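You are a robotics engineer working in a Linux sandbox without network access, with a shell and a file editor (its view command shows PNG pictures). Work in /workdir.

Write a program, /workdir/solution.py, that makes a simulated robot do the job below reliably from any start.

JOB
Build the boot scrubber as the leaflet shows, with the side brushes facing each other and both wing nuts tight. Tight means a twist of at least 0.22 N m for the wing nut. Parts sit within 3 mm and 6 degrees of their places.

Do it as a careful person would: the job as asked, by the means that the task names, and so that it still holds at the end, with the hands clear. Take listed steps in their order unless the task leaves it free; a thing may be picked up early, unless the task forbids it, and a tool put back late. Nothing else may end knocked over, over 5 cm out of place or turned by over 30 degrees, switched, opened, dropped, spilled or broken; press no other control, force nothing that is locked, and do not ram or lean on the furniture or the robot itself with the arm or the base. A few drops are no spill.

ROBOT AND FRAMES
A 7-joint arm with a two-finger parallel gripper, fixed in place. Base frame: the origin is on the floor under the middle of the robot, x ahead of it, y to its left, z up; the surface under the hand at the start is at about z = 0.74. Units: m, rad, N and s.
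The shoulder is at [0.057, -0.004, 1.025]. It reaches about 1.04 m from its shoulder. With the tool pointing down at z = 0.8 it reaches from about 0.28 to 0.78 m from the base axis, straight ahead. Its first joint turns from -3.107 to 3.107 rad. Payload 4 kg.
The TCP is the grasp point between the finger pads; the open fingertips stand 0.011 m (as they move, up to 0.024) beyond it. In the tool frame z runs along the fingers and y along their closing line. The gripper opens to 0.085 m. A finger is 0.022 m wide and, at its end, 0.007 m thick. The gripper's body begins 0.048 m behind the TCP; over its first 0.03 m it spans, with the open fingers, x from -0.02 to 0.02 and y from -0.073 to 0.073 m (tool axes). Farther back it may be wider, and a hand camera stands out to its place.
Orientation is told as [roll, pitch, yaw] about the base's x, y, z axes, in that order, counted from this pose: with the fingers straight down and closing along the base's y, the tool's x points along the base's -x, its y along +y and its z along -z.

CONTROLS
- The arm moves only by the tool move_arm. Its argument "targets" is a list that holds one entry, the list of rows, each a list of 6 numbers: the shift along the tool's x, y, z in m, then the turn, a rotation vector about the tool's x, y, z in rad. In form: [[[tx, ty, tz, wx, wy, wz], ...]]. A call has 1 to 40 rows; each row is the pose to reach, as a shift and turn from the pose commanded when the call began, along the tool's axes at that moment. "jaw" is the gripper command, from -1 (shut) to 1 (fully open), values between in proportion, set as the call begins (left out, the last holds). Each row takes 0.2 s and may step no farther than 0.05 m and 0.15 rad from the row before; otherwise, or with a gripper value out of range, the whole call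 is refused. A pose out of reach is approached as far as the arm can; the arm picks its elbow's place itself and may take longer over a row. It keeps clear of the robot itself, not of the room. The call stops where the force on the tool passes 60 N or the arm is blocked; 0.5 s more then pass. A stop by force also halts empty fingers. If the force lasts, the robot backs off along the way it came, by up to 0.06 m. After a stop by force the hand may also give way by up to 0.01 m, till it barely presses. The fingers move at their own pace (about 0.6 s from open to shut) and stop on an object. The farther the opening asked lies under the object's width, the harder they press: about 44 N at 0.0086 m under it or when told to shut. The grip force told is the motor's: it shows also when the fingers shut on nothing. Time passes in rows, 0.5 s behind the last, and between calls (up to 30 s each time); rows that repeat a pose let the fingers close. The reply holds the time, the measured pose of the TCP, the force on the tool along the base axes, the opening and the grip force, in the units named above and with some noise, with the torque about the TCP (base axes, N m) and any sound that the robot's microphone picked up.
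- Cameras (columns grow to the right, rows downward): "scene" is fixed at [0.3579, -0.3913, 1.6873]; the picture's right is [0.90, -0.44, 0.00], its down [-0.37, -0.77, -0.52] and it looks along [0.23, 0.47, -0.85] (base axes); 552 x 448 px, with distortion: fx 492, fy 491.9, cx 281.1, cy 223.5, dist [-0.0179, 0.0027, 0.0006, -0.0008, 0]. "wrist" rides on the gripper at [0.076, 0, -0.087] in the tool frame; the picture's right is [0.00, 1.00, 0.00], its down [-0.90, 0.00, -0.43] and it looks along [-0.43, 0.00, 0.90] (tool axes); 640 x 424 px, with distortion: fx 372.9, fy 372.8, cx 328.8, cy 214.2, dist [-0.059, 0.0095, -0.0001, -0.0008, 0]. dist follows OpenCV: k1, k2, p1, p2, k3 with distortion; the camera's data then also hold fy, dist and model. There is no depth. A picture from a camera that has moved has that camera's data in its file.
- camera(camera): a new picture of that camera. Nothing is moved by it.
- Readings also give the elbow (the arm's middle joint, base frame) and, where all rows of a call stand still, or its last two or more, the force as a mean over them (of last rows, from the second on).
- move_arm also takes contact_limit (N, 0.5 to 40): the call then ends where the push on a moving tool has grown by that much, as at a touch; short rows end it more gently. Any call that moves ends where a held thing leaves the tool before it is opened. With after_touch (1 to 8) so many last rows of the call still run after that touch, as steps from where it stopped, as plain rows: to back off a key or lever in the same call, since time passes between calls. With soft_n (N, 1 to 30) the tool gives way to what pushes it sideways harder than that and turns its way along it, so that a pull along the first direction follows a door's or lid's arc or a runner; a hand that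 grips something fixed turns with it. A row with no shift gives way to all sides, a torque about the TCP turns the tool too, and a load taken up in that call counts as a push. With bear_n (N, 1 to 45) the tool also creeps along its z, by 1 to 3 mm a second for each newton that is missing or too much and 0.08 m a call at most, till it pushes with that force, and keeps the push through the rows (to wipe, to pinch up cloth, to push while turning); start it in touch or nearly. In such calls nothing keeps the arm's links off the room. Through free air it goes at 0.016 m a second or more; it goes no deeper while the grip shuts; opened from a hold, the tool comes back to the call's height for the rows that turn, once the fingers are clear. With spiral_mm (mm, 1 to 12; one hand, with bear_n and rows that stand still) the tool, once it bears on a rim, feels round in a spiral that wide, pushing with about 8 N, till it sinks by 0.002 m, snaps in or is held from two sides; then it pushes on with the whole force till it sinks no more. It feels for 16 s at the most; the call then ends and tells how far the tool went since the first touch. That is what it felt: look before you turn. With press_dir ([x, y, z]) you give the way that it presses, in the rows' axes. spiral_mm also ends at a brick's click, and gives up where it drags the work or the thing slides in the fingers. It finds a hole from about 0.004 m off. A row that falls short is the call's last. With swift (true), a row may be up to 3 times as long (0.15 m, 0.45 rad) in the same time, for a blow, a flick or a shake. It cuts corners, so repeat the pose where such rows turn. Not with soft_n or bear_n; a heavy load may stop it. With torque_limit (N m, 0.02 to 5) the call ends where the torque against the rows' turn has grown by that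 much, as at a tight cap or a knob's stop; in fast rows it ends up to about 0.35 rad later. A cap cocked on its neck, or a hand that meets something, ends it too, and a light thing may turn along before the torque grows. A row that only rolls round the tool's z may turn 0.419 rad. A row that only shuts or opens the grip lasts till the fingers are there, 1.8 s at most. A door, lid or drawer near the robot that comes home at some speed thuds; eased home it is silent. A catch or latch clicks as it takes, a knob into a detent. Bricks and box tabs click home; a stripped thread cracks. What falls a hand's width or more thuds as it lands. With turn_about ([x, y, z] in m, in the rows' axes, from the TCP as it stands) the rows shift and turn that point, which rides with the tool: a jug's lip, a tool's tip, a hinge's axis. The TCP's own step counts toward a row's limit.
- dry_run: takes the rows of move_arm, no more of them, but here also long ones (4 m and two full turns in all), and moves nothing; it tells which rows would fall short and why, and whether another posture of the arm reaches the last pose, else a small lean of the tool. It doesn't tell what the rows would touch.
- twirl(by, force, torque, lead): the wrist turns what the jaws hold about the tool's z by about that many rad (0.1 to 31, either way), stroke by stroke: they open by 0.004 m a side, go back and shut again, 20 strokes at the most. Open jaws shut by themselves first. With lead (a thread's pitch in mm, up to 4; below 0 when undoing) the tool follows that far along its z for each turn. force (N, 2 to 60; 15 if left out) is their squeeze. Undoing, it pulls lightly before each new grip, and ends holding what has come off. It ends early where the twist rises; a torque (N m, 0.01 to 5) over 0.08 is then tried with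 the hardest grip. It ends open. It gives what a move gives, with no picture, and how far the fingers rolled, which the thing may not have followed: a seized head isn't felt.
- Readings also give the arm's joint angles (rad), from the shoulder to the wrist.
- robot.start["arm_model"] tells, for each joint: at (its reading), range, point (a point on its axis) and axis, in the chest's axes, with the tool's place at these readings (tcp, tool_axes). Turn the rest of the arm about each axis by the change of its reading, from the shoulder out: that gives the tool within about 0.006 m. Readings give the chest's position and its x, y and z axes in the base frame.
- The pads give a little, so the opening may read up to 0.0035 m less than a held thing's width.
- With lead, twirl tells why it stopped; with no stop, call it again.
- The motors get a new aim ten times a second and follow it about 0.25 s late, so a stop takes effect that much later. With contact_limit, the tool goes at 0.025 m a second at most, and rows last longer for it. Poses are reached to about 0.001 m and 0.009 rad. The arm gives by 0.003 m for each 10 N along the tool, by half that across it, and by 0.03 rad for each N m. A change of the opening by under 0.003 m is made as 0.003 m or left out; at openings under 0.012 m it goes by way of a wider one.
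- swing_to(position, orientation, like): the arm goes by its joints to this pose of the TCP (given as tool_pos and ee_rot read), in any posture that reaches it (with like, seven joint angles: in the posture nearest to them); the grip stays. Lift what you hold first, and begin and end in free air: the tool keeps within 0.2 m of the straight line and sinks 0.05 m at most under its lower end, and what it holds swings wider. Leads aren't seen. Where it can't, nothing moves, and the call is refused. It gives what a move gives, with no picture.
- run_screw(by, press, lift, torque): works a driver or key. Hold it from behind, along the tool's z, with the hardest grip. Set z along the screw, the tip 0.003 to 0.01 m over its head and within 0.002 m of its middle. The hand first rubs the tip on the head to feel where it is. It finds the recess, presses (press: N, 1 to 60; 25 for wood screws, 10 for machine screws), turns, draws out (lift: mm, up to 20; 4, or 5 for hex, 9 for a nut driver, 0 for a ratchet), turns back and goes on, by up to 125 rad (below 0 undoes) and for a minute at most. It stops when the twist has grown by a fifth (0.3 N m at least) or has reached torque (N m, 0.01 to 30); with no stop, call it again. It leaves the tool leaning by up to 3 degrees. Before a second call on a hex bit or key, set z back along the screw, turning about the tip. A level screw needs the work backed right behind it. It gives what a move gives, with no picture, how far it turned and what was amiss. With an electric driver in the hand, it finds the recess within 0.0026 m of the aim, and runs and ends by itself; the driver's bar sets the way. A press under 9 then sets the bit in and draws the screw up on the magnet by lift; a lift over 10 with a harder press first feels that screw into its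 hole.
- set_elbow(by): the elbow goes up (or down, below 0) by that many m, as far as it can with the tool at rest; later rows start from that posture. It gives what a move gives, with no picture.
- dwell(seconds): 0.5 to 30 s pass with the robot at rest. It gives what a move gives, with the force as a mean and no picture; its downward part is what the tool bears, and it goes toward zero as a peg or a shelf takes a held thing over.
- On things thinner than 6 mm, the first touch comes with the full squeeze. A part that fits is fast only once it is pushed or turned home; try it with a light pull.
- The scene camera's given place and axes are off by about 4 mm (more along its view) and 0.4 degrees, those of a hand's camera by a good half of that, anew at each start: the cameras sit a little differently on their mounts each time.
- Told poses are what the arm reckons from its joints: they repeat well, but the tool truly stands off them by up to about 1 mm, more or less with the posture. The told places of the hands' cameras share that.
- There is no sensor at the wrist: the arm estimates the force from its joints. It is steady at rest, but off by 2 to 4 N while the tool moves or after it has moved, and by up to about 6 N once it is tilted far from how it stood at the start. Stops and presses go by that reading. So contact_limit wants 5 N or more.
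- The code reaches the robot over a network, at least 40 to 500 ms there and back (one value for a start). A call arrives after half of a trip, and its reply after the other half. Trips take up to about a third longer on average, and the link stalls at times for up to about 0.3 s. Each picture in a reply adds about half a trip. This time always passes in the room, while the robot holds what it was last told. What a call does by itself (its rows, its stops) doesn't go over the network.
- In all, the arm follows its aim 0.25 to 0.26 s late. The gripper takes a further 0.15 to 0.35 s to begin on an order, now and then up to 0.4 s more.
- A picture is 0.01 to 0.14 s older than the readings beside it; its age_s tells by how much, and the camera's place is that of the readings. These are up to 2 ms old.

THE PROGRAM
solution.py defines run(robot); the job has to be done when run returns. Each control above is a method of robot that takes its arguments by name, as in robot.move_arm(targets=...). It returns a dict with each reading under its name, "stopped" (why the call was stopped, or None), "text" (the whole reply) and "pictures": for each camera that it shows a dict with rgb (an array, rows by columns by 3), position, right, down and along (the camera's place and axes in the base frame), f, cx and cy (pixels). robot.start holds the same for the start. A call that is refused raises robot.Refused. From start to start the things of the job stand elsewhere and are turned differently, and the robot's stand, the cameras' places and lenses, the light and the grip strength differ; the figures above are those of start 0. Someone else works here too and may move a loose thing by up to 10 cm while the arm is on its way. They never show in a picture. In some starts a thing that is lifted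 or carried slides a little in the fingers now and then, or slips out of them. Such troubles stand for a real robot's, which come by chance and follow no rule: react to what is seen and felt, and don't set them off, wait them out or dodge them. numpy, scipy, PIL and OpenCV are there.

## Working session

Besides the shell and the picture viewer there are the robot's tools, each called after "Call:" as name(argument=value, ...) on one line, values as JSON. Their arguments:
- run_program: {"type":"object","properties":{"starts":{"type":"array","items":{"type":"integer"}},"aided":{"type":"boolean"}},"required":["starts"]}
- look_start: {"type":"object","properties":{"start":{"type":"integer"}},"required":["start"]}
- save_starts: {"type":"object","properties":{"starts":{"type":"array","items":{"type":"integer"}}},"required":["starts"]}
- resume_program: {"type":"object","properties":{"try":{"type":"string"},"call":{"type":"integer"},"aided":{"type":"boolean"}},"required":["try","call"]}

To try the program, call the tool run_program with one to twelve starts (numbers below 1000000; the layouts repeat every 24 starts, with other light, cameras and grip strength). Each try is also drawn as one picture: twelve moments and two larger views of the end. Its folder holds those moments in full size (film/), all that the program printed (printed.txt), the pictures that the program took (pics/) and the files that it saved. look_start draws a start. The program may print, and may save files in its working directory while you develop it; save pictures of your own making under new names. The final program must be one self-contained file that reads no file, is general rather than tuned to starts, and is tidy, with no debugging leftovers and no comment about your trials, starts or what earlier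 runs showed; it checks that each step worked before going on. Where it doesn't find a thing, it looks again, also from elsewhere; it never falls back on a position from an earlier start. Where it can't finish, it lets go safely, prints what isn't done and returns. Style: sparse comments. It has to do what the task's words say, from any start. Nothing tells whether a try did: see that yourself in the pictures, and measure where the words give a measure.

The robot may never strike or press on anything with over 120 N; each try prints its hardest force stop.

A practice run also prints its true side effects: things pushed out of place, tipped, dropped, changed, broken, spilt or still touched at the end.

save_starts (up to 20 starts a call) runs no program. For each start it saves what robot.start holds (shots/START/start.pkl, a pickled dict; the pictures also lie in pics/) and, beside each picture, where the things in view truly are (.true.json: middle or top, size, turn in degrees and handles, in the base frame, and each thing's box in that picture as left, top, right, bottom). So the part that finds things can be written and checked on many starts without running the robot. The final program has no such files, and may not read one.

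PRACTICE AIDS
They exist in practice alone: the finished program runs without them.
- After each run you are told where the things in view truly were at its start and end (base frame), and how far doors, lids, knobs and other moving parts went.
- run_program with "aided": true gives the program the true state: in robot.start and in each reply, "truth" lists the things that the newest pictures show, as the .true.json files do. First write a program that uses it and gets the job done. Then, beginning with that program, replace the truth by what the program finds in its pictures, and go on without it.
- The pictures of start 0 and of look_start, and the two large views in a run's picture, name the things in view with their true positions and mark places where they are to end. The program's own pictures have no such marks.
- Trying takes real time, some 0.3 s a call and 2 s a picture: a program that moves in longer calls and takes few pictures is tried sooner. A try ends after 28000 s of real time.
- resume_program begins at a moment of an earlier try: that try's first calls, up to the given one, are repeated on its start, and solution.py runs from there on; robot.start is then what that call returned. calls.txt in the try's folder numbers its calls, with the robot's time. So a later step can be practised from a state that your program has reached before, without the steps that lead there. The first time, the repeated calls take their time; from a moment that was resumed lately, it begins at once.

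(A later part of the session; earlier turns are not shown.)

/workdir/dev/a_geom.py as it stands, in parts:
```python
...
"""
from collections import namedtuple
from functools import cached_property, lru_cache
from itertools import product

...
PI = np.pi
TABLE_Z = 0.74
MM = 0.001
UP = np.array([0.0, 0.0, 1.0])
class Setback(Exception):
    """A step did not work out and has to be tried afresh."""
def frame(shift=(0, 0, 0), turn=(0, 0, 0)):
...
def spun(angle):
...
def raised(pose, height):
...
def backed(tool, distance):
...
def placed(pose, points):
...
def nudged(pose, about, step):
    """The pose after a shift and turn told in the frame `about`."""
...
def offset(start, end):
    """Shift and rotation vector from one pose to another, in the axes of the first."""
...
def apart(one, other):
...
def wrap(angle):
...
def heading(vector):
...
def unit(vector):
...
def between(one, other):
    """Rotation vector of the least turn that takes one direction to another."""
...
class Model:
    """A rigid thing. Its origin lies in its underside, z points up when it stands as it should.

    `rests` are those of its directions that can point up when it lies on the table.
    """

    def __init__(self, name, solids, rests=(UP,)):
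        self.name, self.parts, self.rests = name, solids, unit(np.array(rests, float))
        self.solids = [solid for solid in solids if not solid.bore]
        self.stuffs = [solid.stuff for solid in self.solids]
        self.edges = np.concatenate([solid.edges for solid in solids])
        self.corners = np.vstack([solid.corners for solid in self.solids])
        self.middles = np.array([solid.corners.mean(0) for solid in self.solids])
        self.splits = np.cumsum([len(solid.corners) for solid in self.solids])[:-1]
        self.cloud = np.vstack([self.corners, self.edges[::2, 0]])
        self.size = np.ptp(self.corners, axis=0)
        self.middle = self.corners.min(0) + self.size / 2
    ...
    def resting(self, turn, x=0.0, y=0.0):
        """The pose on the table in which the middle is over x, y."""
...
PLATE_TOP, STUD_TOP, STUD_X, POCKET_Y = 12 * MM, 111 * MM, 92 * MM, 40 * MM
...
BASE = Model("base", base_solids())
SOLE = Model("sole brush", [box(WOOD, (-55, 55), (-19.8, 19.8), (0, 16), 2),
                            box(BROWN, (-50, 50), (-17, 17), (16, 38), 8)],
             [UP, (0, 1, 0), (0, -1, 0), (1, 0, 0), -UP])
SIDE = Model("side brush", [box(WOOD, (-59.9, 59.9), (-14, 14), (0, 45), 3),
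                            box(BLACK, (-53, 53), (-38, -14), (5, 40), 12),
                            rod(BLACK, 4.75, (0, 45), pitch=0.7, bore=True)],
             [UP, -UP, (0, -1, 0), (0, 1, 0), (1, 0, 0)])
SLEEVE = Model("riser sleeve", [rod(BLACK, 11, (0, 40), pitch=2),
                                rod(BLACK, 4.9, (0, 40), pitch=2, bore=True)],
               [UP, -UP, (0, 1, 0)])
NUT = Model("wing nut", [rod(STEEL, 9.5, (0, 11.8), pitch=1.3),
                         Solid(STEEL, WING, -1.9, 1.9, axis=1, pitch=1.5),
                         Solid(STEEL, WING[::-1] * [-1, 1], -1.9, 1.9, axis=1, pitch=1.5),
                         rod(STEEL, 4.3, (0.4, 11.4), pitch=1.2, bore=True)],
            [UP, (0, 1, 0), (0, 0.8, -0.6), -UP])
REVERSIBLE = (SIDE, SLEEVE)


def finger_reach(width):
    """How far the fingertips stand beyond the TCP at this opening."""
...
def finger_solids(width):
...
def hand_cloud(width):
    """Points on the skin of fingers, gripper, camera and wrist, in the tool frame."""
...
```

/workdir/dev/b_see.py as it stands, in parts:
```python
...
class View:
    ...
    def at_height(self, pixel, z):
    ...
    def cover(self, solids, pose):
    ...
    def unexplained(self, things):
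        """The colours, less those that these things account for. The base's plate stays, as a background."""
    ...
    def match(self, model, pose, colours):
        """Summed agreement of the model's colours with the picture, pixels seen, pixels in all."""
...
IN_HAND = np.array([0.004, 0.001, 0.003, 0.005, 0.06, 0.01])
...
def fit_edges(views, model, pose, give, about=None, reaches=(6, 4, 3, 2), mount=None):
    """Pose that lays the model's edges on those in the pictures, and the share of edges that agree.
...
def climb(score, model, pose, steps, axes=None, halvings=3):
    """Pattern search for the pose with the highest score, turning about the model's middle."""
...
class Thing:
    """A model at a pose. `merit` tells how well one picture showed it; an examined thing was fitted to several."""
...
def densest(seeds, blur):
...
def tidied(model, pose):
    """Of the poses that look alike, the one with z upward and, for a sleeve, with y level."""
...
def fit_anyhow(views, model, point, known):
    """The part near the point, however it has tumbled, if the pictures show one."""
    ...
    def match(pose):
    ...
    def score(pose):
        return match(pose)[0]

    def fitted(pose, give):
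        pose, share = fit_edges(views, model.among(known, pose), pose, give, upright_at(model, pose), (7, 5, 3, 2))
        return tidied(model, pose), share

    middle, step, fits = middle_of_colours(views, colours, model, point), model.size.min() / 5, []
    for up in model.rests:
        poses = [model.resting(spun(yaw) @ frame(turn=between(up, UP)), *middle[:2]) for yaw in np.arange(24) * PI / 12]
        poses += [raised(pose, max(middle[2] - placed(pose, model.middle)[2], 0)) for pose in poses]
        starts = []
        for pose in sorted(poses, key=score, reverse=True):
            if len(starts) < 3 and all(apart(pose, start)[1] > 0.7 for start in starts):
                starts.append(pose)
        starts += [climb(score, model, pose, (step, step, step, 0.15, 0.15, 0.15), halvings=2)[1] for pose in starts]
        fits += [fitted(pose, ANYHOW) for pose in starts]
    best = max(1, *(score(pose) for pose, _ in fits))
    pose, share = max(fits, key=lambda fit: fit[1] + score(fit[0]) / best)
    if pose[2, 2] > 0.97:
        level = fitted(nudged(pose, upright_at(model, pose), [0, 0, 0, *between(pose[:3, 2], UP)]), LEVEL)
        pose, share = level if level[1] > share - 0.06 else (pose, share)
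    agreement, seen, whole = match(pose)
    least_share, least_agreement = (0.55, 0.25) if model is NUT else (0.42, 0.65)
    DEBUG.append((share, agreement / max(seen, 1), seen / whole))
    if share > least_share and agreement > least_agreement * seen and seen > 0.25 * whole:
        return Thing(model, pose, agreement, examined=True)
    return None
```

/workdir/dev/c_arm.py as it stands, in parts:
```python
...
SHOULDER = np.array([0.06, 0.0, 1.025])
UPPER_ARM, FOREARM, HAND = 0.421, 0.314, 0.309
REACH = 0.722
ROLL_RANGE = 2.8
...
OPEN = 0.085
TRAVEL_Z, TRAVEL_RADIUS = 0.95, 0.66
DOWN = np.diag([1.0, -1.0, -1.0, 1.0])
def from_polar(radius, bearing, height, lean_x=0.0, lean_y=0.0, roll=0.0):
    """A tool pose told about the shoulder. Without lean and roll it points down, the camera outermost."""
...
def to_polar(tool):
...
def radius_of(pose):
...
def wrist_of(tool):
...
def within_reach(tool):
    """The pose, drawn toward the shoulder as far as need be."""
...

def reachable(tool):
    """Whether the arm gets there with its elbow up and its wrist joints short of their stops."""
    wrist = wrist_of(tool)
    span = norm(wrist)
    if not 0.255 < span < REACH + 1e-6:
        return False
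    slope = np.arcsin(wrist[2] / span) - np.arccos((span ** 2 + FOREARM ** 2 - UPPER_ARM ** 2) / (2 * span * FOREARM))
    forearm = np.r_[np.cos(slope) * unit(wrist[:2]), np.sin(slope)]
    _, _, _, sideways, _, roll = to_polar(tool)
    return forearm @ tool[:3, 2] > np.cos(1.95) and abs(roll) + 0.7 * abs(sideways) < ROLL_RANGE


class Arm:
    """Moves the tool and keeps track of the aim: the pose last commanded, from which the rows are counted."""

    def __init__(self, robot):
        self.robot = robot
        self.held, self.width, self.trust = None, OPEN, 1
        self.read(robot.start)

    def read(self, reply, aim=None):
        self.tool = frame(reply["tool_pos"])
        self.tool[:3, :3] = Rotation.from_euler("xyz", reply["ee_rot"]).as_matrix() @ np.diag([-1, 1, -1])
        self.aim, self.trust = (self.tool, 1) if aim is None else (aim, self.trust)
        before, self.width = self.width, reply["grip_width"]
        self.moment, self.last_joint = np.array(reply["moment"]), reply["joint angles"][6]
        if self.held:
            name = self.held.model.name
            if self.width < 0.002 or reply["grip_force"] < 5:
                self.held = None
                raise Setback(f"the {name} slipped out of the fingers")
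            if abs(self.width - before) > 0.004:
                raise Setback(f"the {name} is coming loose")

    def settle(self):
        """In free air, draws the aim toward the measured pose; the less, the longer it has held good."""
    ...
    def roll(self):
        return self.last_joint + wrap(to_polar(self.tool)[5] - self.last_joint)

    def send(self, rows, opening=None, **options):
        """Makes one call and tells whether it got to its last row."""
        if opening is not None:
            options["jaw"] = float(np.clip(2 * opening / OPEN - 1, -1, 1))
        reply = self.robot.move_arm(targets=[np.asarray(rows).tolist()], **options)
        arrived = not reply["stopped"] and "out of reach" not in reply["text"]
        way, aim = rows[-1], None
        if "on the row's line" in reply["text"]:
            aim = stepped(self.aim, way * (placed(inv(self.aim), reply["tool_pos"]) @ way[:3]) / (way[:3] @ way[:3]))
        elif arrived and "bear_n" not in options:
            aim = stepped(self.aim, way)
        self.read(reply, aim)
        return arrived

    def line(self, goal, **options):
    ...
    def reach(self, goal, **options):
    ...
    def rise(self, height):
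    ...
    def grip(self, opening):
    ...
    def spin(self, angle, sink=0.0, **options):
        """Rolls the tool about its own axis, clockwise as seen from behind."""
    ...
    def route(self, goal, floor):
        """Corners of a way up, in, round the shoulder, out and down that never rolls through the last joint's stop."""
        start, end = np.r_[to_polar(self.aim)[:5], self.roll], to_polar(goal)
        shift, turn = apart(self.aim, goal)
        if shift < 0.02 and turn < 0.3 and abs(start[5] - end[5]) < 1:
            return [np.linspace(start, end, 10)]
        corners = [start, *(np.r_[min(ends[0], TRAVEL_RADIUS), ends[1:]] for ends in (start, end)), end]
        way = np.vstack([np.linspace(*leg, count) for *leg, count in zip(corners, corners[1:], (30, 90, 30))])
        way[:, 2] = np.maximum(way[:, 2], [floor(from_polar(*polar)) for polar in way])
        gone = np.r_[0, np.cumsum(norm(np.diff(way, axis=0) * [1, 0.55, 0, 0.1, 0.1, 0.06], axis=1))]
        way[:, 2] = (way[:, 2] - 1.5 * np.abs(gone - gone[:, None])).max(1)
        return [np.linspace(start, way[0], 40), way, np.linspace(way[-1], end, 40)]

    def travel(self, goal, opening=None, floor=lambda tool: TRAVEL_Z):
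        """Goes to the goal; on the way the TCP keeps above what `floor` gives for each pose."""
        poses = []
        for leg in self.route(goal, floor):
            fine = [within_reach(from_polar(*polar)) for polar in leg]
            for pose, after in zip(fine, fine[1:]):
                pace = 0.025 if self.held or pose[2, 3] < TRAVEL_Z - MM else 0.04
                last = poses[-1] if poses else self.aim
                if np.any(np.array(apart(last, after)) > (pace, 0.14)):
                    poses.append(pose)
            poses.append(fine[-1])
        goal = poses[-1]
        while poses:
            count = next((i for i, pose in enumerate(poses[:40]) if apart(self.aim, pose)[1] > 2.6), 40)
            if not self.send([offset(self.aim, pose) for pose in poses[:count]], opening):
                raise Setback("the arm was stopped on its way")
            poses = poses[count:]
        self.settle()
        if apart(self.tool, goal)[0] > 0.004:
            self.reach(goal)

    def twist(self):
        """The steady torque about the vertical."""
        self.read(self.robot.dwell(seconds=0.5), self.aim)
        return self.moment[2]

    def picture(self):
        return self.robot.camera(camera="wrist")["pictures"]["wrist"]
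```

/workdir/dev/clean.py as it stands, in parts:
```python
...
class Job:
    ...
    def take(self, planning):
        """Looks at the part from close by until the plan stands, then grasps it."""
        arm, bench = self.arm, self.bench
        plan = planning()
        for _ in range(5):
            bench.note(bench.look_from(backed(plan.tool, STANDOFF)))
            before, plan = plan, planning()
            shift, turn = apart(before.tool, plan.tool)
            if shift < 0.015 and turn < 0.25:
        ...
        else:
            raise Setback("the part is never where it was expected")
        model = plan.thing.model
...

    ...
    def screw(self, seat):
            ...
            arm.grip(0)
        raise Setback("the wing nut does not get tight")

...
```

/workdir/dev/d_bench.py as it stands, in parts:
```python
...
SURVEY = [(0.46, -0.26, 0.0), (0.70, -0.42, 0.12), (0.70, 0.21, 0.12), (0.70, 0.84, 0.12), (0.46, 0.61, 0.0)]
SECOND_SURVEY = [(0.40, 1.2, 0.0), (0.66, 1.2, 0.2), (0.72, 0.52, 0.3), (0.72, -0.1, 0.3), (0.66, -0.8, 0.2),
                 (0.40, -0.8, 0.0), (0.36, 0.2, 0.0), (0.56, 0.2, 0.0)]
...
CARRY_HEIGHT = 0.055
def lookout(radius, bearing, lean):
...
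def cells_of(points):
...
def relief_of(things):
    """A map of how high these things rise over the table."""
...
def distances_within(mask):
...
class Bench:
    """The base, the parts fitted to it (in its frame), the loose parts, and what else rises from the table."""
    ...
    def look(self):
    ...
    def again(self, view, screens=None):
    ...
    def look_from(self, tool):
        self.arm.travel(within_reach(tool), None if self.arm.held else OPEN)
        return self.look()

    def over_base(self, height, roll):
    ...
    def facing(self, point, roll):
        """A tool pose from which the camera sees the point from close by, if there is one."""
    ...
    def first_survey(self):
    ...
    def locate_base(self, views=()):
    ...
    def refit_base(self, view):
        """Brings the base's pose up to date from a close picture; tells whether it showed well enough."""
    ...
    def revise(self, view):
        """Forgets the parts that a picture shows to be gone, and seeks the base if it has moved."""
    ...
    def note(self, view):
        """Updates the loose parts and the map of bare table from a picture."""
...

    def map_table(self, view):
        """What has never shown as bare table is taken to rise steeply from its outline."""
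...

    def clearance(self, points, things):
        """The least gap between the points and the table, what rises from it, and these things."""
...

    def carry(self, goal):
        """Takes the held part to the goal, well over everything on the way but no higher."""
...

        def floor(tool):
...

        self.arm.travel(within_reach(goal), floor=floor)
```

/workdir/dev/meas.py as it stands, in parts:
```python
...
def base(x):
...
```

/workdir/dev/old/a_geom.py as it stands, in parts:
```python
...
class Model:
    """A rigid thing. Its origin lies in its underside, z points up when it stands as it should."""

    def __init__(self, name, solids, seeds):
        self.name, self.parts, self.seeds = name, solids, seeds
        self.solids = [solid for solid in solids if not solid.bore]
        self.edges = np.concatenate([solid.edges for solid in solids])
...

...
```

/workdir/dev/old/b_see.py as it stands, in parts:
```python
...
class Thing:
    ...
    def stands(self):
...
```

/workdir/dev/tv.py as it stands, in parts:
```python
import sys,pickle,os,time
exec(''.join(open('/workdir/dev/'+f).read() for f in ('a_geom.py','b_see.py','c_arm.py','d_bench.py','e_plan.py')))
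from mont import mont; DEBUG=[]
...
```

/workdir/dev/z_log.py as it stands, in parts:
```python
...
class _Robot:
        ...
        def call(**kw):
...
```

```bash
cd /workdir/dev; python3 - <<'E'
import re
s=open('a_geom.py').read()
s=s.replace('''    """A rigid thing. Its origin lies in its underside, z points up when it stands as it should.

    `rests` are those of its directions that can point up when it lies on the table.
    """

    def __init__(self, name, solids, rests=(UP,)):
        self.name, self.parts, self.rests = name, solids, unit(np.array(rests, float))
''','''    """A rigid thing. Its origin lies in its underside, z points up when it stands as it should."""

    def __init__(self, name, solids):
        self.name, self.parts = name, solids
''')
s=re.sub(r"\],\n +\[UP, [^\n]*\]\)","])",s)
s=s.replace("REVERSIBLE = (SIDE, SLEEVE)\n","REVERSIBLE = (SIDE, SLEEVE)\nRESTS = np.vstack([np.eye(3), -np.eye(3)])  # which of a part's directions points up\n")
s=s.replace("from collections import namedtuple\n","from collections import namedtuple\nfrom contextlib import suppress\n")
open('a_geom.py','w').write(s)
s=open('b_see.py').read()
s=s.replace("for up in model.rests:","for up in RESTS:").replace("share - 0.06 else","share - 0.12 else").replace("(0.42, 0.65)","(0.42, 0.7)")
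open('b_see.py','w').write(s)

s=open('c_arm.py').read()
a=s.index('def reachable('); b=s.index('class Arm:')
s=s[:a]+'''def bend_of(tool):
    """The tool's axes in those of the forearm with the elbow up: z along it, x the way that the wrist bends."""
    wrist = wrist_of(tool)
    span = norm(wrist)
    droop = np.arccos(min((span ** 2 + FOREARM ** 2 - UPPER_ARM ** 2) / (2 * span * FOREARM), 1)) if span > 0.2 else PI
    forearm = spun(heading(wrist)) @ frame(turn=(0, np.arccos(wrist[2] / span) + droop, 0))
    return forearm[:3, :3].T @ tool[:3, :3]


def reachable(tool):
    """Whether the arm gets there with its wrist neither straight nor near a stop."""
    if not 0.255 < norm(wrist_of(tool)) < REACH + 1e-6:
        return False
    bend = bend_of(tool)
    last_joint = heading(bend[2])
    roll = last_joint + wrap(to_polar(tool)[5] - last_joint)
    return bend[0, 2] > 0.12 and bend[2, 2] > np.cos(1.95) and max(abs(last_joint), abs(roll)) < ROLL_RANGE


'''+s[b:]
s=s.replace('''        self.moment, self.last_joint = np.array(reply["moment"]), reply["joint angles"][6]
''','''        self.moment, self.joints, self.stopped = reply["moment"], reply["joint angles"], reply["stopped"]
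''')
s=s.replace("return self.last_joint + wrap(to_polar(self.tool)[5] - self.last_joint)","return self.joints[6] + wrap(to_polar(self.tool)[5] - self.joints[6])")
s=s.replace('''    def read(self, reply, aim=None):''','''    def call(self, control, **arguments):
        try:
            return getattr(self.robot, control)(**arguments)
        except self.robot.Refused as why:
            raise Setback(f"{control} was refused: {why}") from None

    def read(self, reply, aim=None):''')
s=s.replace("self.robot.move_arm(targets","self.call(\"move_arm\", targets").replace("self.robot.dwell(seconds","self.call(\"dwell\", seconds").replace("self.robot.camera(camera","self.call(\"camera\", camera")
s=s.replace('''        way[:, 2] = np.maximum(way[:, 2], [floor(from_polar(*polar)) for polar in way])
''','''        for polar in way:
            while polar[4] < 0 and bend_of(from_polar(*polar))[0, 2] < 0.1:
                polar[4] += 0.02
            polar[2] = max(polar[2], floor(from_polar(*polar)))
''')
a=s.index('    def travel('); b=s.index('    def twist(')
s=s[:a]+'''    def drive(self, legs, opening):
        poses = []
        for leg in legs:
            fine = [within_reach(from_polar(*polar)) for polar in leg]
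            for pose, after in zip(fine, fine[1:]):
                pace = 0.025 if self.held or pose[2, 3] < TRAVEL_Z - MM else 0.04
                if np.any(np.array(apart(poses[-1] if poses else self.aim, after)) > (pace, 0.14)):
                    poses.append(pose)
            poses.append(fine[-1])
        while poses:
            count = next((i for i, pose in enumerate(poses[:40]) if apart(self.aim, pose)[1] > 2.6), 40)
            if not self.send([offset(self.aim, pose) for pose in poses[:count]], opening):
                return False
            poses = poses[count:]
        return True

    def regroup(self):
        """High over the table, swings the arm back into its plainest posture."""
        self.rise(1.05)
        bearing = to_polar(self.tool)[1]
        x, y, z = from_polar(0.5, bearing, 1.1)[:3, 3]
        self.read(self.call("swing_to", position=[x, y, z], orientation=[0, 0, wrap(bearing + PI)],
                            like=[bearing, 0.3, 0, 1.3, 0, 1.5, 0]))

    def travel(self, goal, opening=None, floor=lambda tool: TRAVEL_Z):
        """Goes to the goal; on the way the TCP keeps above what `floor` gives for each pose."""
        goal = within_reach(goal)
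        for afresh in (False, True):
            if afresh:
                self.regroup()
            arrived = self.drive(self.route(goal, floor), opening)
            if self.stopped:
                raise Setback("the arm was stopped on its way")
            if arrived and abs(self.joints[2]) > 0.9:
                self.read(self.call("set_elbow", by=0.2), self.aim)
            if arrived and (afresh or abs(self.joints[2]) < 1.7 and abs(self.joints[4]) < 2.3):
                self.settle()
                if apart(self.tool, goal)[0] > 0.004:
                    self.reach(goal)
                return
        raise Setback("the arm cannot get there")

'''+s[b:]
open('c_arm.py','w').write(s)

s=open('d_bench.py').read()
s=s.replace("self.arm.travel(within_reach(tool), None","self.arm.travel(tool, None").replace("self.arm.travel(within_reach(goal), floor=floor)","self.arm.travel(goal, floor=floor)")
s=s.replace('''    def map_table(self, view):''','''    def examine(self, point):
        """Looks at a place from three sides and takes note of the missing part that lies there, if any."""
        tools = [self.facing(point, roll) for roll in np.array([-2, 0, 2]) * (1 if self.arm.roll < 0 else -1)]
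        views = [self.look_from(tool) for tool in tools if tool is not None]
        if len(views) > 1:
            found = [fit_anyhow(views, model, point, self.things) for model in PARTS if self.count(model) < 2]
            found = [thing for thing in found if thing and not any(map(thing.overlaps, self.loose))]
            self.loose += sorted(found, key=lambda thing: thing.merit)[-1:]

    def strays(self, view, model):
        """Places where a picture shows the model's colours and nothing known accounts for them."""
        _, girth, length = view.scale * np.sort(model.size)
        seeds = np.isin(view.unexplained(self.things), model.stuffs) & (view.top | view.cover(BASE.solids, self.base))
        for _ in range(4):
            pixel = densest(seeds, 0.4 * girth)
            if pixel is not None:
                seeds &= cv2.circle(np.zeros(view.shape, np.uint8), pixel, int(0.7 * length), 1, -1) == 0
                point = view.at_height(pixel, TABLE_Z + 0.02)
                if radius_of(frame(point)) < 1.02 and self.skyline[cells_of(point)] < 0.1:
                    yield point

    def search(self, model):
        """Looks round, first where the hand is, until both parts of a kind are accounted for."""
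        radius, bearing = to_polar(self.arm.tool)[:2]
        tried = []
        for place in [(np.clip(radius, 0.46, 0.72), bearing, 0.0)] + SURVEY + SECOND_SURVEY:
            view = self.look_from(lookout(*place))
            self.revise(view)
            for point in self.strays(view, model):
                if self.count(model) < 2 and all(norm(point - other) > 0.025 for other in tried):
                    tried.append(point)
                    self.examine(point)
            self.note(view)
            if self.count(model) >= 2:
                return
        raise Setback(f"a {model.name} is nowhere to be seen")

    def map_table(self, view):''')
s=s.replace('''    def carry(self, goal):''','''    def room_beside(self, things):
        """A map of how far it is from each place to one of these things or to the end of the bare table."""
        return distances_within((relief_of(things) == 0) & (self.skyline == 0))

    def carry(self, goal):''')
open('d_bench.py','w').write(s)
s=open('a_geom.py').read()
s=s.replace("REVERSIBLE = (SIDE, SLEEVE)\n","PARTS = (SOLE, SLEEVE, SIDE, NUT)  # in the order of the leaflet, two of each\nREVERSIBLE = (SIDE, SLEEVE)\n")
open('a_geom.py','w').write(s)
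E
cat > e_plan.py <<'E'
# ---------------------------------------------------------------- planning

STANDOFF = 0.11
STUD_REACH = 0.685
MOST_LEAN = 1.22
SLACK = 0.014

# tips: height of the fingertips over the part's underside while it is fitted; release: opening to let go of it;
# hover: height over the table at which it is lined up; end, home: how near to its seat it is taken, and has to get;
# tipping: from how steep a slant it falls into place by itself.
Hold = namedtuple("Hold", "tips release hover end home tipping")
HOLDS = {SOLE: Hold(0.009, 0.052, CARRY_HEIGHT, -0.002, 0.003, 0.62),
         SLEEVE: Hold(0.025, 0.036, STUD_TOP + 0.02, 0.008, 0.012, 0.2),
         SIDE: Hold(0.020, 0.070, STUD_TOP + 0.02, -0.002, 0.003, 0.4),
         NUT: Hold(0.003, 0.056, STUD_TOP + 0.02, 0.003, 0.0105, 0.45)}

# Each seat has a twin, half a turn round the base.
SEATS = {SOLE: frame((0, POCKET_Y, PLATE_TOP)), SLEEVE: frame((STUD_X, 0, PLATE_TOP)),
         SIDE: frame((STUD_X, 0, 0.052), (0, 0, -PI / 2)), NUT: frame((STUD_X, 0, 0.097))}

# The tool pose and the opening to grasp a thing, its pose in the tool frame and its width there.
# It goes to a seat on the base, or else the tool takes it to a spot on the table.
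Plan = namedtuple("Plan", "thing tool opening held width seat spot")


def grasp(footing, width, tips, tilt=0.0):
    """Tool pose that closes along the footing's y, with the fingertips this high over it."""
    shift = 0.011 * np.sin(tilt)
    return backed(footing @ frame((shift, 0, tips + abs(shift)), (0, -tilt, 0)) @ DOWN, finger_reach(width))


def headings_round(thing, count):
    return heading(thing.middle - SHOULDER) + np.arange(count) * PI / 8


def pinches(thing):
    """Ways to close on a part however it lies: how awkward each is, its footing, width and fingertip height."""
    model, pose = thing.model, thing.pose
    axes = [pose[:3, 1], pose[:3, 0 if model is NUT else 2]]
    if model is SLEEVE and thing.upright:
        axes = [spun(angle)[:3, 1] for angle in headings_round(thing, 8)]
    alongs = (0, -0.02, 0.02, -0.04, 0.04) if model.size[0] > 0.1 else (0,)
    for axis, sign, along in product(axes, (1, -1), alongs):
        if abs(axis[2]) > 0.75:
            continue
        level = unit(np.cross(sign * axis, UP))
        footing = frame(placed(pose, model.middle + [along, 0, 0]))
        footing[:3, :3] = np.transpose([level, sign * axis, np.cross(level, sign * axis)])
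        points = placed(inv(footing) @ pose, model.cloud)
        xs, ys, zs = points[np.abs(points[:, 0]) < 0.013].T
        for tips in {0.003, 0.010, np.ptp(zs) - 0.013, np.ptp(zs) - 0.03}:
            if 0.003 <= tips <= max(np.ptp(zs) - 0.013, 0.003):
                held = zs > zs.min() + tips + 0.002
                width, middle = np.ptp(ys[held]), (ys[held].max() + ys[held].min()) / 2
                touched = xs[held & (np.abs(ys - middle) > width / 2 - 0.0005)].mean()
                awkward = 8 * abs(along) + 12 * min(tips, 0.03) + 0.5 * (model is NUT and width > 0.03)
                yield awkward, footing @ frame((touched, middle, zs.min())), width, tips


def goals_for(thing):
    """The rests that would leave a part more nearly upright, the best first, and then the one that it has."""
    def uprightness(up):
        return abs(up[2]) if thing.model in REVERSIBLE else up[2]

    present = max(RESTS, key=lambda up: up @ thing.pose[2, :3])
    better = [up for up in RESTS if uprightness(up) > uprightness(present) and not up[0]]
    return sorted(better, key=uprightness, reverse=True) + [present]


def landing(model, held, width, up):
    """How awkward it is to let go of a held part so that `up` ends on top, and the lowest tool pose to do it in.

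    Where the hand would meet the table, the part is left on an edge, from which it tips the rest of the way.
    """
    turn = between(held[:3, :3] @ up, -UP)
    options = []
    for short in np.linspace(0, min(norm(turn), HOLDS[model].tipping), 4):
        lean = norm(turn) - short
        tool = model.resting(DOWN @ frame(turn=lean * unit(turn)) @ held, -SHOULDER[0] * 0) @ inv(held)
        gap = placed(tool, hand_cloud(round(min(width + SLACK, OPEN), 3)))[:, 2].min() - TABLE_Z - 0.003
        if lean < MOST_LEAN and gap > -0.007:
            options.append((0.5 * lean + 1.5 * short + 200 * max(-gap - MM, 0), raised(tool, -min(gap, 0.004))))
    return min(options, key=lambda option: option[0], default=(None, None))


def seated_tool(model, seat, held):
    """The tool pose that sets a held part on a seat (in the base frame), turned as suits the arm."""
    if model is NUT:
        tool = seat @ inv(held)
        return nudged(tool, seat, [0, 0, 0, 0, 0, 1.3 - to_polar(tool)[5]])
    turn = -heading(inv(held)[:3, 0]) if model is SLEEVE else 0
    tools = [seat @ spun(turn + flip) @ inv(held) for flip in ((0,) if model is SIDE else (PI, 0))]
    if model is SLEEVE and abs(to_polar(tools[0])[5]) < 2.5:
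        return tools[0]
    return min(tools, key=lambda tool: abs(to_polar(tool)[5]))


def misfit(model, seat, pose):
    """A part's shift from a seat and its turn from it, but for turns that make no difference."""
    local = inv(seat) @ pose
    yaw = heading(local[:3, 0])
    return local[:3, 3], np.hypot({SOLE: wrap(2 * yaw) / 2, SIDE: yaw}.get(model, 0), norm(between(local[:3, 2], UP)))


def trail(base, stud, pull):
    """The poses that the base goes through when it is drawn along by a stud."""
    lever = base[:2, 3] - stud
    tail, poses = stud + 1.75 * lever, []
    for share in np.linspace(0, 1, 6):
        head = stud + share * pull
        tail = head + 1.75 * norm(lever) * unit(tail - head)
        turn = heading(tail - head) - heading(lever)
        poses.append(frame((*head, 0), (0, 0, turn)) @ frame((*-stud, 0)) @ base)
    return poses


class Planner:
    def __init__(self, bench):
        self.bench = bench

    def opening_for(self, tool, width, thing, things, least=0.0):
        """An opening with which the hand gets to this grasp and closes without touching anything, if any."""
        others = [other for other in things if other is not thing]
        if self.bench.clearance(placed(tool, hand_cloud(round(width, 3))), others) < 0.002:
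            return None
        for spare, margin in ((0.026, 0.005), (0.018, 0.003), (0.011, 0.002), (0.007, 0.0012)):
            opening = round(min(max(width + spare, least), OPEN), 3)
            if all(self.bench.clearance(placed(backed(tool, back), hand_cloud(opening)), things) > margin
                   for back in (0, 0.02, 0.045, 0.075, STANDOFF)):
                return opening
        return None

    def effort(self, tool):
        """Prefers a wrist near its middle, and the grasp that the hand is already lined up for."""
        shift, turn = apart(self.bench.arm.tool, backed(tool, STANDOFF))
        return 0.1 * abs(to_polar(tool)[5]) - 0.3 * (shift < 0.02 and turn < 0.19)

    def direct(self, thing, seats, things):
        """A straight grasp from which the part goes right onto one of the seats."""
        model, width = thing.model, thing.model.size[1]
        turns = headings_round(thing, 16) - heading(thing.pose[:3, 0]) if model is SLEEVE else (0, PI)
        tools = [grasp(thing.pose @ frame((0, model.middle[1], 0)) @ spun(turn), width, HOLDS[model].tips)
                 for turn in turns if thing.upright]
        for tool in sorted(filter(reachable, tools), key=self.effort):
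            held = inv(tool) @ thing.pose
            goals = [(seated_tool(model, self.bench.base @ seat, held), seat) for seat in seats]
            goals = [(abs(to_polar(goal)[5]), seat) for goal, seat in goals if reachable(goal)]
            opening = goals and self.opening_for(tool, width, thing, things)
            if opening:
                return Plan(thing, tool, opening, held, width, min(goals, key=lambda goal: goal[0])[1], None)
        return None

    def fetch(self, thing, seats=(), reserved=()):
        """Any grasp, however slanted, that brings the part to a free spot, as nearly upright as can be."""
        model, things = thing.model, self.bench.things
        others = [other for other in things if other is not thing]
        room = self.bench.room_beside(others + list(reserved))
        tilts = (0, 0.25, -0.25, 0.5, -0.45, 0.7, 0.85, 1.0)
        skews = (0,) if model is SLEEVE and thing.upright else (0, 0.2, -0.2, 0.35, -0.35, 0.5, -0.5, 0.62, -0.62)
        for up in goals_for(thing):
            options = []
            for (awkward, footing, width, tips), tilt in product(pinches(thing), tilts):
                held = inv(grasp(footing, width, tips, tilt)) @ thing.pose
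                bother, release = landing(model, held, width, up)
                for skew in skews if release is not None else ():
                    tool = grasp(footing @ spun(skew), width, tips, tilt)
                    if reachable(tool) and reachable(within_reach(backed(tool, STANDOFF))):
                        cost = awkward + bother + 0.5 * abs(tilt) + 3 * abs(skew) + self.effort(tool)
                        options.append((cost, tool, held, width, skew, release))
            for _, tool, held, width, skew, release in sorted(options, key=lambda option: option[0])[:400]:
                if skew and self.bench.clearance(placed(tool @ held, model.cloud), others) < 0.002:
                    continue
                opening = self.opening_for(tool, width, thing, things, OPEN if skew else 0)
                spot = self.free_spot(Thing(model, held), width, release, thing, room, seats) if opening else None
                if spot is not None:
                    return Plan(thing, tool, opening, held, width, None, spot)
        return None

    def free_spot(self, held, width, release, origin, room, seats=()):
        """The tool pose for letting go, moved to a place where the part is clear of everything and easy to take."""
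        model, others = held.model, [thing for thing in self.bench.things if thing is not origin]
        hand = hand_cloud(round(min(width + SLACK, OPEN), 3))

        def strain(yaw):
            sideways, inward, roll = to_polar(frame((1, 0, 0)) @ spun(yaw) @ release)[3:]
            return 0.3 * abs(roll) + 0.3 * abs(sideways) + abs(inward + 0.1)

        places = [from_polar(radius, bearing, 0) @ DOWN
                  for radius, bearing in product((0.60, 0.54, 0.48, 0.42, 0.36), np.arange(-0.7, 1.2, 0.09))]
        places.sort(key=lambda place: norm(place[:2, 3] - origin.middle[:2]) + 0.5 * abs(radius_of(place) - 0.54))
        for least, place, yaw in product((0.05, 0.025), places, sorted(np.arange(12) * PI / 6, key=strain)):
            tool = place @ spun(yaw) @ release
            if room[cells_of(placed(tool @ held.pose, model.cloud))].min() < least:
                continue
            ends = (tool, backed(tool, 0.06))
            if not all(reachable(end) and self.bench.clearance(placed(end, hand), others) > 0.005 for end in ends):
                continue
            left = Thing(model, tidied(model, model.resting(tool @ held.pose, *place[:2, 3])))
            if not (seats and left.upright) or self.direct(left, seats, others + [left]):
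                return tool
        return None

    def put_away(self, held, width):
        """A spot for whatever is in the hand."""
        thing = Thing(held.model, self.bench.arm.tool @ held.pose)
        release = landing(held.model, held.pose, width, goals_for(thing)[-1])[1]
        room = self.bench.room_beside(self.bench.things)
        return None if release is None else self.free_spot(held, width, release, thing, room)

    def clear_away(self, things, gap):
        """A plan that moves a loose part which lies within this gap of the things."""
        near = distances_within(relief_of(things) == 0)
        plans = (self.fetch(thing, reserved=things) for thing in self.bench.loose
                 if thing not in things and near[cells_of(placed(thing.pose, thing.model.cloud))].min() < gap)
        return next(filter(None, plans), None)

    def next_move(self, model, seats):
        """A part that has fallen onto the base comes first, and one that is hemmed in is freed."""
        bench = self.bench
        parts = sorted((thing for thing in bench.loose if thing.model is model),
                       key=lambda thing: norm(thing.middle - bench.arm.tool[:3, 3]))
        on_base = [thing for thing in parts if relief_of(bench.things[:1])[cells_of(thing.middle)] > 0]
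        parts = on_base or parts
        for planning in (lambda thing: self.direct(thing, seats, bench.things), lambda thing: self.fetch(thing, seats),
                         lambda thing: self.clear_away([thing], 0.04)):
            plan = next(filter(None, map(planning, parts)), None)
            if plan:
                return plan
        return None


E
sed -i 's/, -SHOULDER\[0\] \* 0) @ inv(held)/) @ inv(held)/' e_plan.py
cat > f_job.py <<'E'
# ---------------------------------------------------------------- the job

TIGHT = 0.42  # well over the 0.22 N m asked for, since the arm only estimates the twist
STROKE_END = -1.83


class Job:
    def __init__(self, robot):
        self.arm = Arm(robot)
        self.bench = Bench(self.arm)
        self.planner = Planner(self.bench)

    def open_seats(self, model):
        taken = [thing.pose[:3, 3] for thing in self.bench.fitted if thing.model is model]
        seats = [spun(turn) @ SEATS[model] for turn in (0, PI)]
        return [seat for seat in seats if all(norm(seat[:3, 3] - place) > 0.03 for place in taken)]

    def build(self):
        self.bench.first_survey()
        for model in PARTS:
            if self.bench.count(model) < 2:
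                with suppress(Setback):
                    self.bench.search(model)
        for model in PARTS:
            setbacks = []
            for _ in range(24):
                if self.open_seats(model) and len(setbacks) < 10:
                    try:
                        self.step(model)
                    except Setback as why:
                        setbacks.append(why)
                        self.recover()
            if self.open_seats(model):
                raise setbacks[-1] if setbacks else Setback(f"a {model.name} cannot be set upright")

    def step(self, model):
        bench, planner = self.bench, self.planner
        if bench.count(model) < 2:
            bench.search(model)
        stud = max((bench.base @ seat for seat in self.open_seats(NUT)), key=radius_of)
        if radius_of(stud) > STUD_REACH:
            pull = unit(SHOULDER[:2] - stud[:2, 3]) * (radius_of(stud) - STUD_REACH + 0.006)
            swept = [Thing(BASE, pose) for pose in trail(bench.base, stud[:2, 3], pull)]
            if planner.clear_away(swept, 0.015):
                self.move(lambda: planner.clear_away(swept, 0.015))
            else:
                self.draw_base(inv(bench.base) @ stud, pull)
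        elif not self.adopt(model):
            self.move(lambda: planner.next_move(model, self.open_seats(model)))

    def adopt(self, model):
        """Takes a loose part for fitted if it turns out to sit on its seat."""
        bench = self.bench
        for thing, seat in product(bench.loose, self.open_seats(model)):
            shift, turn = misfit(model, bench.base @ seat, thing.pose)
            lift, slant = (HOLDS[NUT].home, 0.15) if model is NUT else (0.002, 0.06)
            if thing.model is model and norm(shift[:2]) < 0.002 and shift[2] < lift and turn < slant:
                bench.loose.remove(thing)
                if model is NUT:
                    self.screw(seat, thing.pose)
                bench.fitted.append(Thing(model, seat))
                return True
        return False

    def move(self, planning):
        plan = self.take(planning)
        if plan.seat is not None:
            self.fit(plan.seat)
            return
        left = Thing(plan.thing.model, plan.spot @ plan.held)
        self.set_down(plan.spot)
        if plan.thing.upright:
            self.bench.loose.append(Thing(left.model, left.model.resting(left.pose, *left.middle[:2])))
        else:
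            self.bench.examine(left.middle)

    def confirmed(self, planning):
        """Looks at the part from close by until the plan stands."""
        bench = self.bench
        plan = planning()
        for _ in range(6):
            if plan is None:
                raise Setback("no part can be grasped")
            thing, count = plan.thing, bench.count(plan.thing.model)
            thing.merit = 0
            bench.note(bench.look_from(backed(plan.tool, STANDOFF)))
            doubtful = thing in bench.loose and not thing.examined
            if doubtful:
                bench.loose.remove(thing)
                bench.examine(thing.middle)
            if bench.count(thing.model) < min(count, 2):
                raise Setback(f"the {thing.model.name} is no longer where it was")
            before, plan = plan, planning()
            if plan and not doubtful and np.all(np.array(apart(before.tool, plan.tool)) < (0.015, 0.25)):
                return plan
        raise Setback("the part is never where it was expected")

    def close_on(self, tool, opening, width):
        """From its standoff, takes the hand to a grasp and shuts it."""
        arm = self.arm
        arm.reach(within_reach(backed(tool, STANDOFF - 0.02)), opening=opening)
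        if not arm.line(tool, contact_limit=12):
            raise Setback("the hand met something on its way in")
        arm.grip(0)
        if not -0.006 < arm.width - width < 0.004:
            raise Setback("the fingers did not close on what they should have")

    def take(self, planning):
        arm, plan = self.arm, self.confirmed(planning)
        self.bench.loose.remove(plan.thing)
        self.close_on(plan.tool, plan.opening, plan.width)
        along, _, deep = offset(plan.tool, arm.tool)[:3]
        arm.held = Thing(plan.thing.model, frame((-along, 0, -deep)) @ plan.held)
        return plan

    def let_go(self, opening):
        self.arm.held = None
        self.arm.grip(min(opening, OPEN))

    def set_down(self, spot):
        arm = self.arm
        self.bench.carry(raised(spot, CARRY_HEIGHT))
        arm.line(spot, contact_limit=7)
        self.let_go(arm.width + SLACK)
        arm.reach(backed(arm.aim, 0.06))

    def check_hold(self, view):
        """Finds how the held part sits in the fingers now. A slight slant is more likely noise, and is left out."""
        held = self.arm.held
        view = self.bench.again(view, finger_solids(self.arm.width))

        def fitted(start, give):
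            return fit_edges([view], held.model, start, give, view.tool, (10, 6, 4, 3))

        before = view.tool @ held.pose
        _, rough = climb(lambda pose: view.match(held.model, pose, view.colours)[0], held.model, before,
                         (0.004, 0, 0.004, 0, 0.1, 0), axes=view.tool[:3, :3])
        fits = [fitted(start, IN_HAND) for start in (before, rough)]
        pose, share = fits[1] if fits[1][1] > fits[0][1] + 0.05 else fits[0]
        if apart(before, pose)[1] < 0.044:
            shift = (Thing(held.model, pose).middle - Thing(held.model, before).middle)
            pose, share = fitted(frame(shift) @ before, IN_HAND * [1, 1, 1, 1, 0, 1])
        if share < 0.25:
            raise Setback(f"the {held.model.name} has turned in the fingers")
        held.pose = inv(view.tool) @ pose
        return share

    def line_up(self, seat):
        """Holds the part over its seat, looks at both, and returns the tool pose that seats it."""
        arm, bench, held = self.arm, self.bench, self.arm.held
        seen_for = None
        for _ in range(5):
            goal = seated_tool(held.model, bench.base @ seat, held.pose)
            hand = placed(raised(goal, max(HOLDS[held.model].end, 0)), hand_cloud(round(arm.width, 3)))
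            if not reachable(goal) or bench.clearance(hand, bench.things[:1]) < 0:
                raise Setback(f"the {held.model.name} cannot be fitted as it is held")
            if seen_for is not None and np.all(np.array(apart(seen_for, goal)) < (0.008, 0.1)):
                return goal
            bench.carry(raised(goal, HOLDS[held.model].hover - seat[2, 3]))
            view, seen_for = bench.look(), goal
            self.check_hold(view)
            if not bench.refit_base(bench.again(view, finger_solids(arm.width) + held.solids)):
                bench.locate_base()
                seen_for = None
        raise Setback(f"the {held.model.name} cannot be lined up")

    def lower_onto(self, seat):
        """Tells whether the held part went home."""
        arm, hold = self.arm, HOLDS[self.arm.held.model]
        goal = self.line_up(seat)
        clear = raised(goal, (0.02 if arm.held.model is SOLE else STUD_TOP) + 0.008 - seat[2, 3])
        arm.reach(clear)
        for feel in (False, True):
            if feel:
                arm.send(np.zeros((2, 6)), bear_n=8, spiral_mm=3)
            if arm.aim[2, 3] > goal[2, 3] + hold.end:
                arm.line(raised(arm.aim, goal[2, 3] + hold.end - arm.aim[2, 3]), contact_limit=7)
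            if arm.tool[2, 3] - goal[2, 3] < hold.home:
                return True
        arm.rise(clear[2, 3] + 0.005)
        return False

    def fit(self, seat):
        arm, bench, held = self.arm, self.bench, self.arm.held
        if not any(self.lower_onto(seat) for _ in range(3)):
            raise Setback(f"the {held.model.name} does not go onto its seat")
        self.let_go(HOLDS[held.model].release)
        if held.model is NUT:
            self.screw(seat, arm.tool @ held.pose)
            seat = seat @ spun(heading((inv(bench.base @ seat) @ arm.tool)[:3, 0]))
        arm.rise(0.92)
        if not bench.shows_seated(bench.look(), Thing(held.model, seat)):
            raise Setback(f"the {held.model.name} is not seen on its seat")
        bench.fitted.append(Thing(held.model, seat))

    def screw(self, seat, nut):
        """Runs the nut down by half turns, each with a fresh grip, until it is tight."""
        arm, width, place = self.arm, NUT.size[1], (self.bench.base @ seat)[:3, 3]

        def on_axis(pose):
            return grasp(frame(place, (0, 0, heading(pose[:3, 0]))), width, 0.004)

        tool = min((on_axis(nut @ spun(turn)) for turn in (0, PI)), key=lambda tool: abs(to_polar(tool)[5] - 0.2))
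        if apart(arm.aim, tool)[0] > 0.02:
            arm.travel(raised(tool, 0.04), HOLDS[NUT].release)
        arm.reach(tool)
        for stroke in range(24):
            arm.grip(0)
            if abs(arm.width - width) > 0.006:
                raise Setback("the fingers did not close on the wing nut")
            resists = not arm.spin(arm.roll - STROKE_END, sink=0.0015 * (stroke < 2), torque_limit=0.5)
            twist = self.tighten() if resists else 0
            arm.grip(HOLDS[NUT].release)
            if resists and abs(twist - arm.twist()) > TIGHT:
                return
            if apart(arm.aim, on_axis(arm.aim))[0] > 0.0003:
                arm.line(on_axis(arm.aim))
            if arm.roll < -0.8:
                arm.spin(-PI)
        raise Setback("the wing nut does not get tight")

    def tighten(self):
        """Turns on in small steps and returns the steady twist reached."""
        for _ in range(8):
            twist = self.arm.twist()
            if abs(twist) > 0.7 or self.arm.roll < 0.15 - ROLL_RANGE:
                return twist
            self.arm.spin(0.1)
        return self.arm.twist()

    def stud_grasp(self, stud, pull):
        """A grasp on the bare part of a stud, closing across the pull."""
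        bench = self.bench
        place = (bench.base @ stud)[:2, 3]
        tips = 0.099 if len(self.open_seats(SIDE)) < 2 else 0.07
        for tilt in (0, 0.15, 0.3, 0.45, 0.6):
            tool = grasp(frame((*place, TABLE_Z), (0, 0, heading(-pull))), 0.008, tips, tilt)
            if reachable(tool) and bench.clearance(placed(tool, hand_cloud(0.03)), bench.things) > 0.001:
                return tool
        raise Setback("the base is out of reach")

    def draw_base(self, stud, pull):
        """Draws the base nearer by a stud that the upright hand would not reach."""
        arm, bench = self.arm, self.bench
        if not bench.refit_base(bench.look_from(backed(self.stud_grasp(stud, pull), STANDOFF))):
            bench.locate_base()
            return
        self.close_on(self.stud_grasp(stud, pull), 0.03, 0.008)
        arm.line(frame((*pull, 0)) @ arm.aim)
        bench.base = trail(bench.base, (bench.base @ stud)[:2, 3], pull)[-1]
        arm.grip(0.03)
        arm.rise(0.9)
        view = bench.look_from(bench.over_base(1.0, 0.0))
        if not bench.refit_base(view):
            bench.locate_base([view])
        bench.note(view)

    def recover(self):
        """Sets down what is still held and takes the hand clear."""
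        arm = self.arm
        spot = self.planner.put_away(arm.held, arm.width) if arm.held else None
        if spot is not None:
            with suppress(Setback):
                self.set_down(spot)
        if arm.held:
            arm.held = None
            arm.line(raised(arm.aim, min(TABLE_Z + 0.03 - arm.aim[2, 3], -MM)), contact_limit=7)
        self.let_go(arm.width + SLACK)
        arm.line(within_reach(backed(arm.aim, 0.04)))
        arm.rise(TRAVEL_Z)


def run(robot):
    job = Job(robot)
    try:
        job.build()
        print("The boot scrubber is built and both wing nuts are tight.")
    except Setback as why:
        missing = ", ".join(model.name for model in PARTS for _ in job.open_seats(model))
        print(f"Not done, as {why}. Still to be fitted: {missing}.")
    with suppress(Setback):
        job.arm.travel(from_polar(0.45, 0, 1.05), OPEN)
E
grep -h HOLD ../runs/013*/log.txt | cut -c1-110 | sed 's/\(0\.[0-9][0-9]\)[0-9]*/\1/'
```

```text
[26] HOLD sole brush 0.61 mid [0.3, -0.5, -0.2] turn [0.0, -0.4, 0.1] err [-1.4, 0.6, 0.3] tyaw 
[38] HOLD sole brush 0.65 mid [-0.5, -0.2, -0.2] turn [-0.0, -1.5, 0.1] err [-0.6, 0.9, 0.6] tyaw
[50] HOLD riser sleeve 0.72 mid [0.4, -0.9, -1.6] turn [-0.0, -0.1, -0.0] err [-1.6, 0.5, 0.9] t
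[61] HOLD riser sleeve 0.43 mid [0.4, -0.3, -2.6] turn [0.0, 0.1, 0.0] err [-0.1, 0.7, 1.2] tya
[73] HOLD riser sleeve 0.63 mid [0.2, -0.5, -1.6] turn [0.0, 0.1, 0.0] err [-0.6, 0.5, 0.7] tyaw
[84] HOLD riser sleeve 0.59 mid [0.3, -0.5, -0.7] turn [0.1, -0.0, -0.0] err [-0.8, 1.0, 0.7] ty
[96] HOLD side brush 0.92 mid [1.7, -0.6, -1.2] turn [-0.0, 0.0, 0.1] err [-0.3, 0.9, 1.5] tyaw 
[101] HOLD side brush 0.90 mid [-0.5, -0.0, 0.6] turn [-0.1, -0.0, 0.0] err [-0.4, -0.1, 1.0] ty
[106] HOLD side brush 0.92 mid [0.7, -0.3, -0.1] turn [-0.1, -0.0, -0.0] err [-1.1, 0.3, 0.2] ty
[118] HOLD side brush 0.88 mid [-0.3, 0.4, -0.6] turn [-0.1, -0.1, 0.0] err [-0.5, 0.9, 0.4] tya
[131] HOLD wing nut 0.43 mid [-0.2, 1.1, -0.2] turn [-0.0, 1.2, 0.4] err [1.2, 0.2, -0.2] tyaw 
[230] HOLD wing nut 0.74 mid [1.4, -1.0, -1.1] turn [0.0, 0.9, -0.1] err [-0.5, 0.6, 0.9] tyaw -
[26] HOLD sole brush 0.56 mid [-1.5, -1.3, 1.1] turn [0.0, -1.6, 0.2] err [-1.3, 0.8, -1.4] tyaw
[38] HOLD sole brush 0.74 mid [0.6, -0.5, 0.0] turn [-0.0, -1.2, 0.1] err [0.1, 0.6, 0.5] tyaw 3
[49] HOLD sole brush 0.70 mid [0.3, -0.7, -0.6] turn [-0.0, -1.4, 0.2] err [-1.0, 0.9, 1.0] tyaw
[61] HOLD riser sleeve 0.52 mid [0.1, -1.1, -1.8] turn [0.1, -0.3, -0.0] err [-0.3, 1.9, 1.5] ty
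[73] HOLD riser sleeve 0.73 mid [0.1, -1.4, -1.1] turn [0.2, -0.2, 0.0] err [0.3, 1.1, 0.7] tyaw
[86] HOLD side brush 0.94 mid [2.6, 0.1, -0.6] turn [-0.0, 0.1, 0.2] err [-0.7, 1.9, 0.5] tyaw -
[98] HOLD side brush 0.93 mid [0.8, -0.0, -0.7] turn [-0.0, 0.3, 0.3] err [-0.9, 1.6, 0.0] tyaw 
[110] HOLD wing nut 0.67 mid [0.5, -0.2, -1.0] turn [0.0, 0.6, -0.2] err [-1.2, 2.4, 0.9] tyaw -
[240] HOLD wing nut 0.78 mid [0.0, 0.0, -0.1] turn [0.0, 0.9, -0.1] err [-0.4, 1.1, -0.2] tyaw 9
[245] HOLD wing nut 0.81 mid [0.6, 0.2, -0.9] turn [-0.0, -0.2, 0.7] err [-0.0, 1.1, 0.6] tyaw 9
[25] HOLD sole brush 0.72 mid [-0.3, -0.2, 1.2] turn [0.0, -1.0, -0.0] err [-0.1, -0.6, -1.0] ty
[26] HOLD sole brush 0.68 mid [-0.5, 0.7, 1.3] turn [-0.0, -0.0, 0.0] err [-0.3, 0.6, 0.9] tyaw 
```

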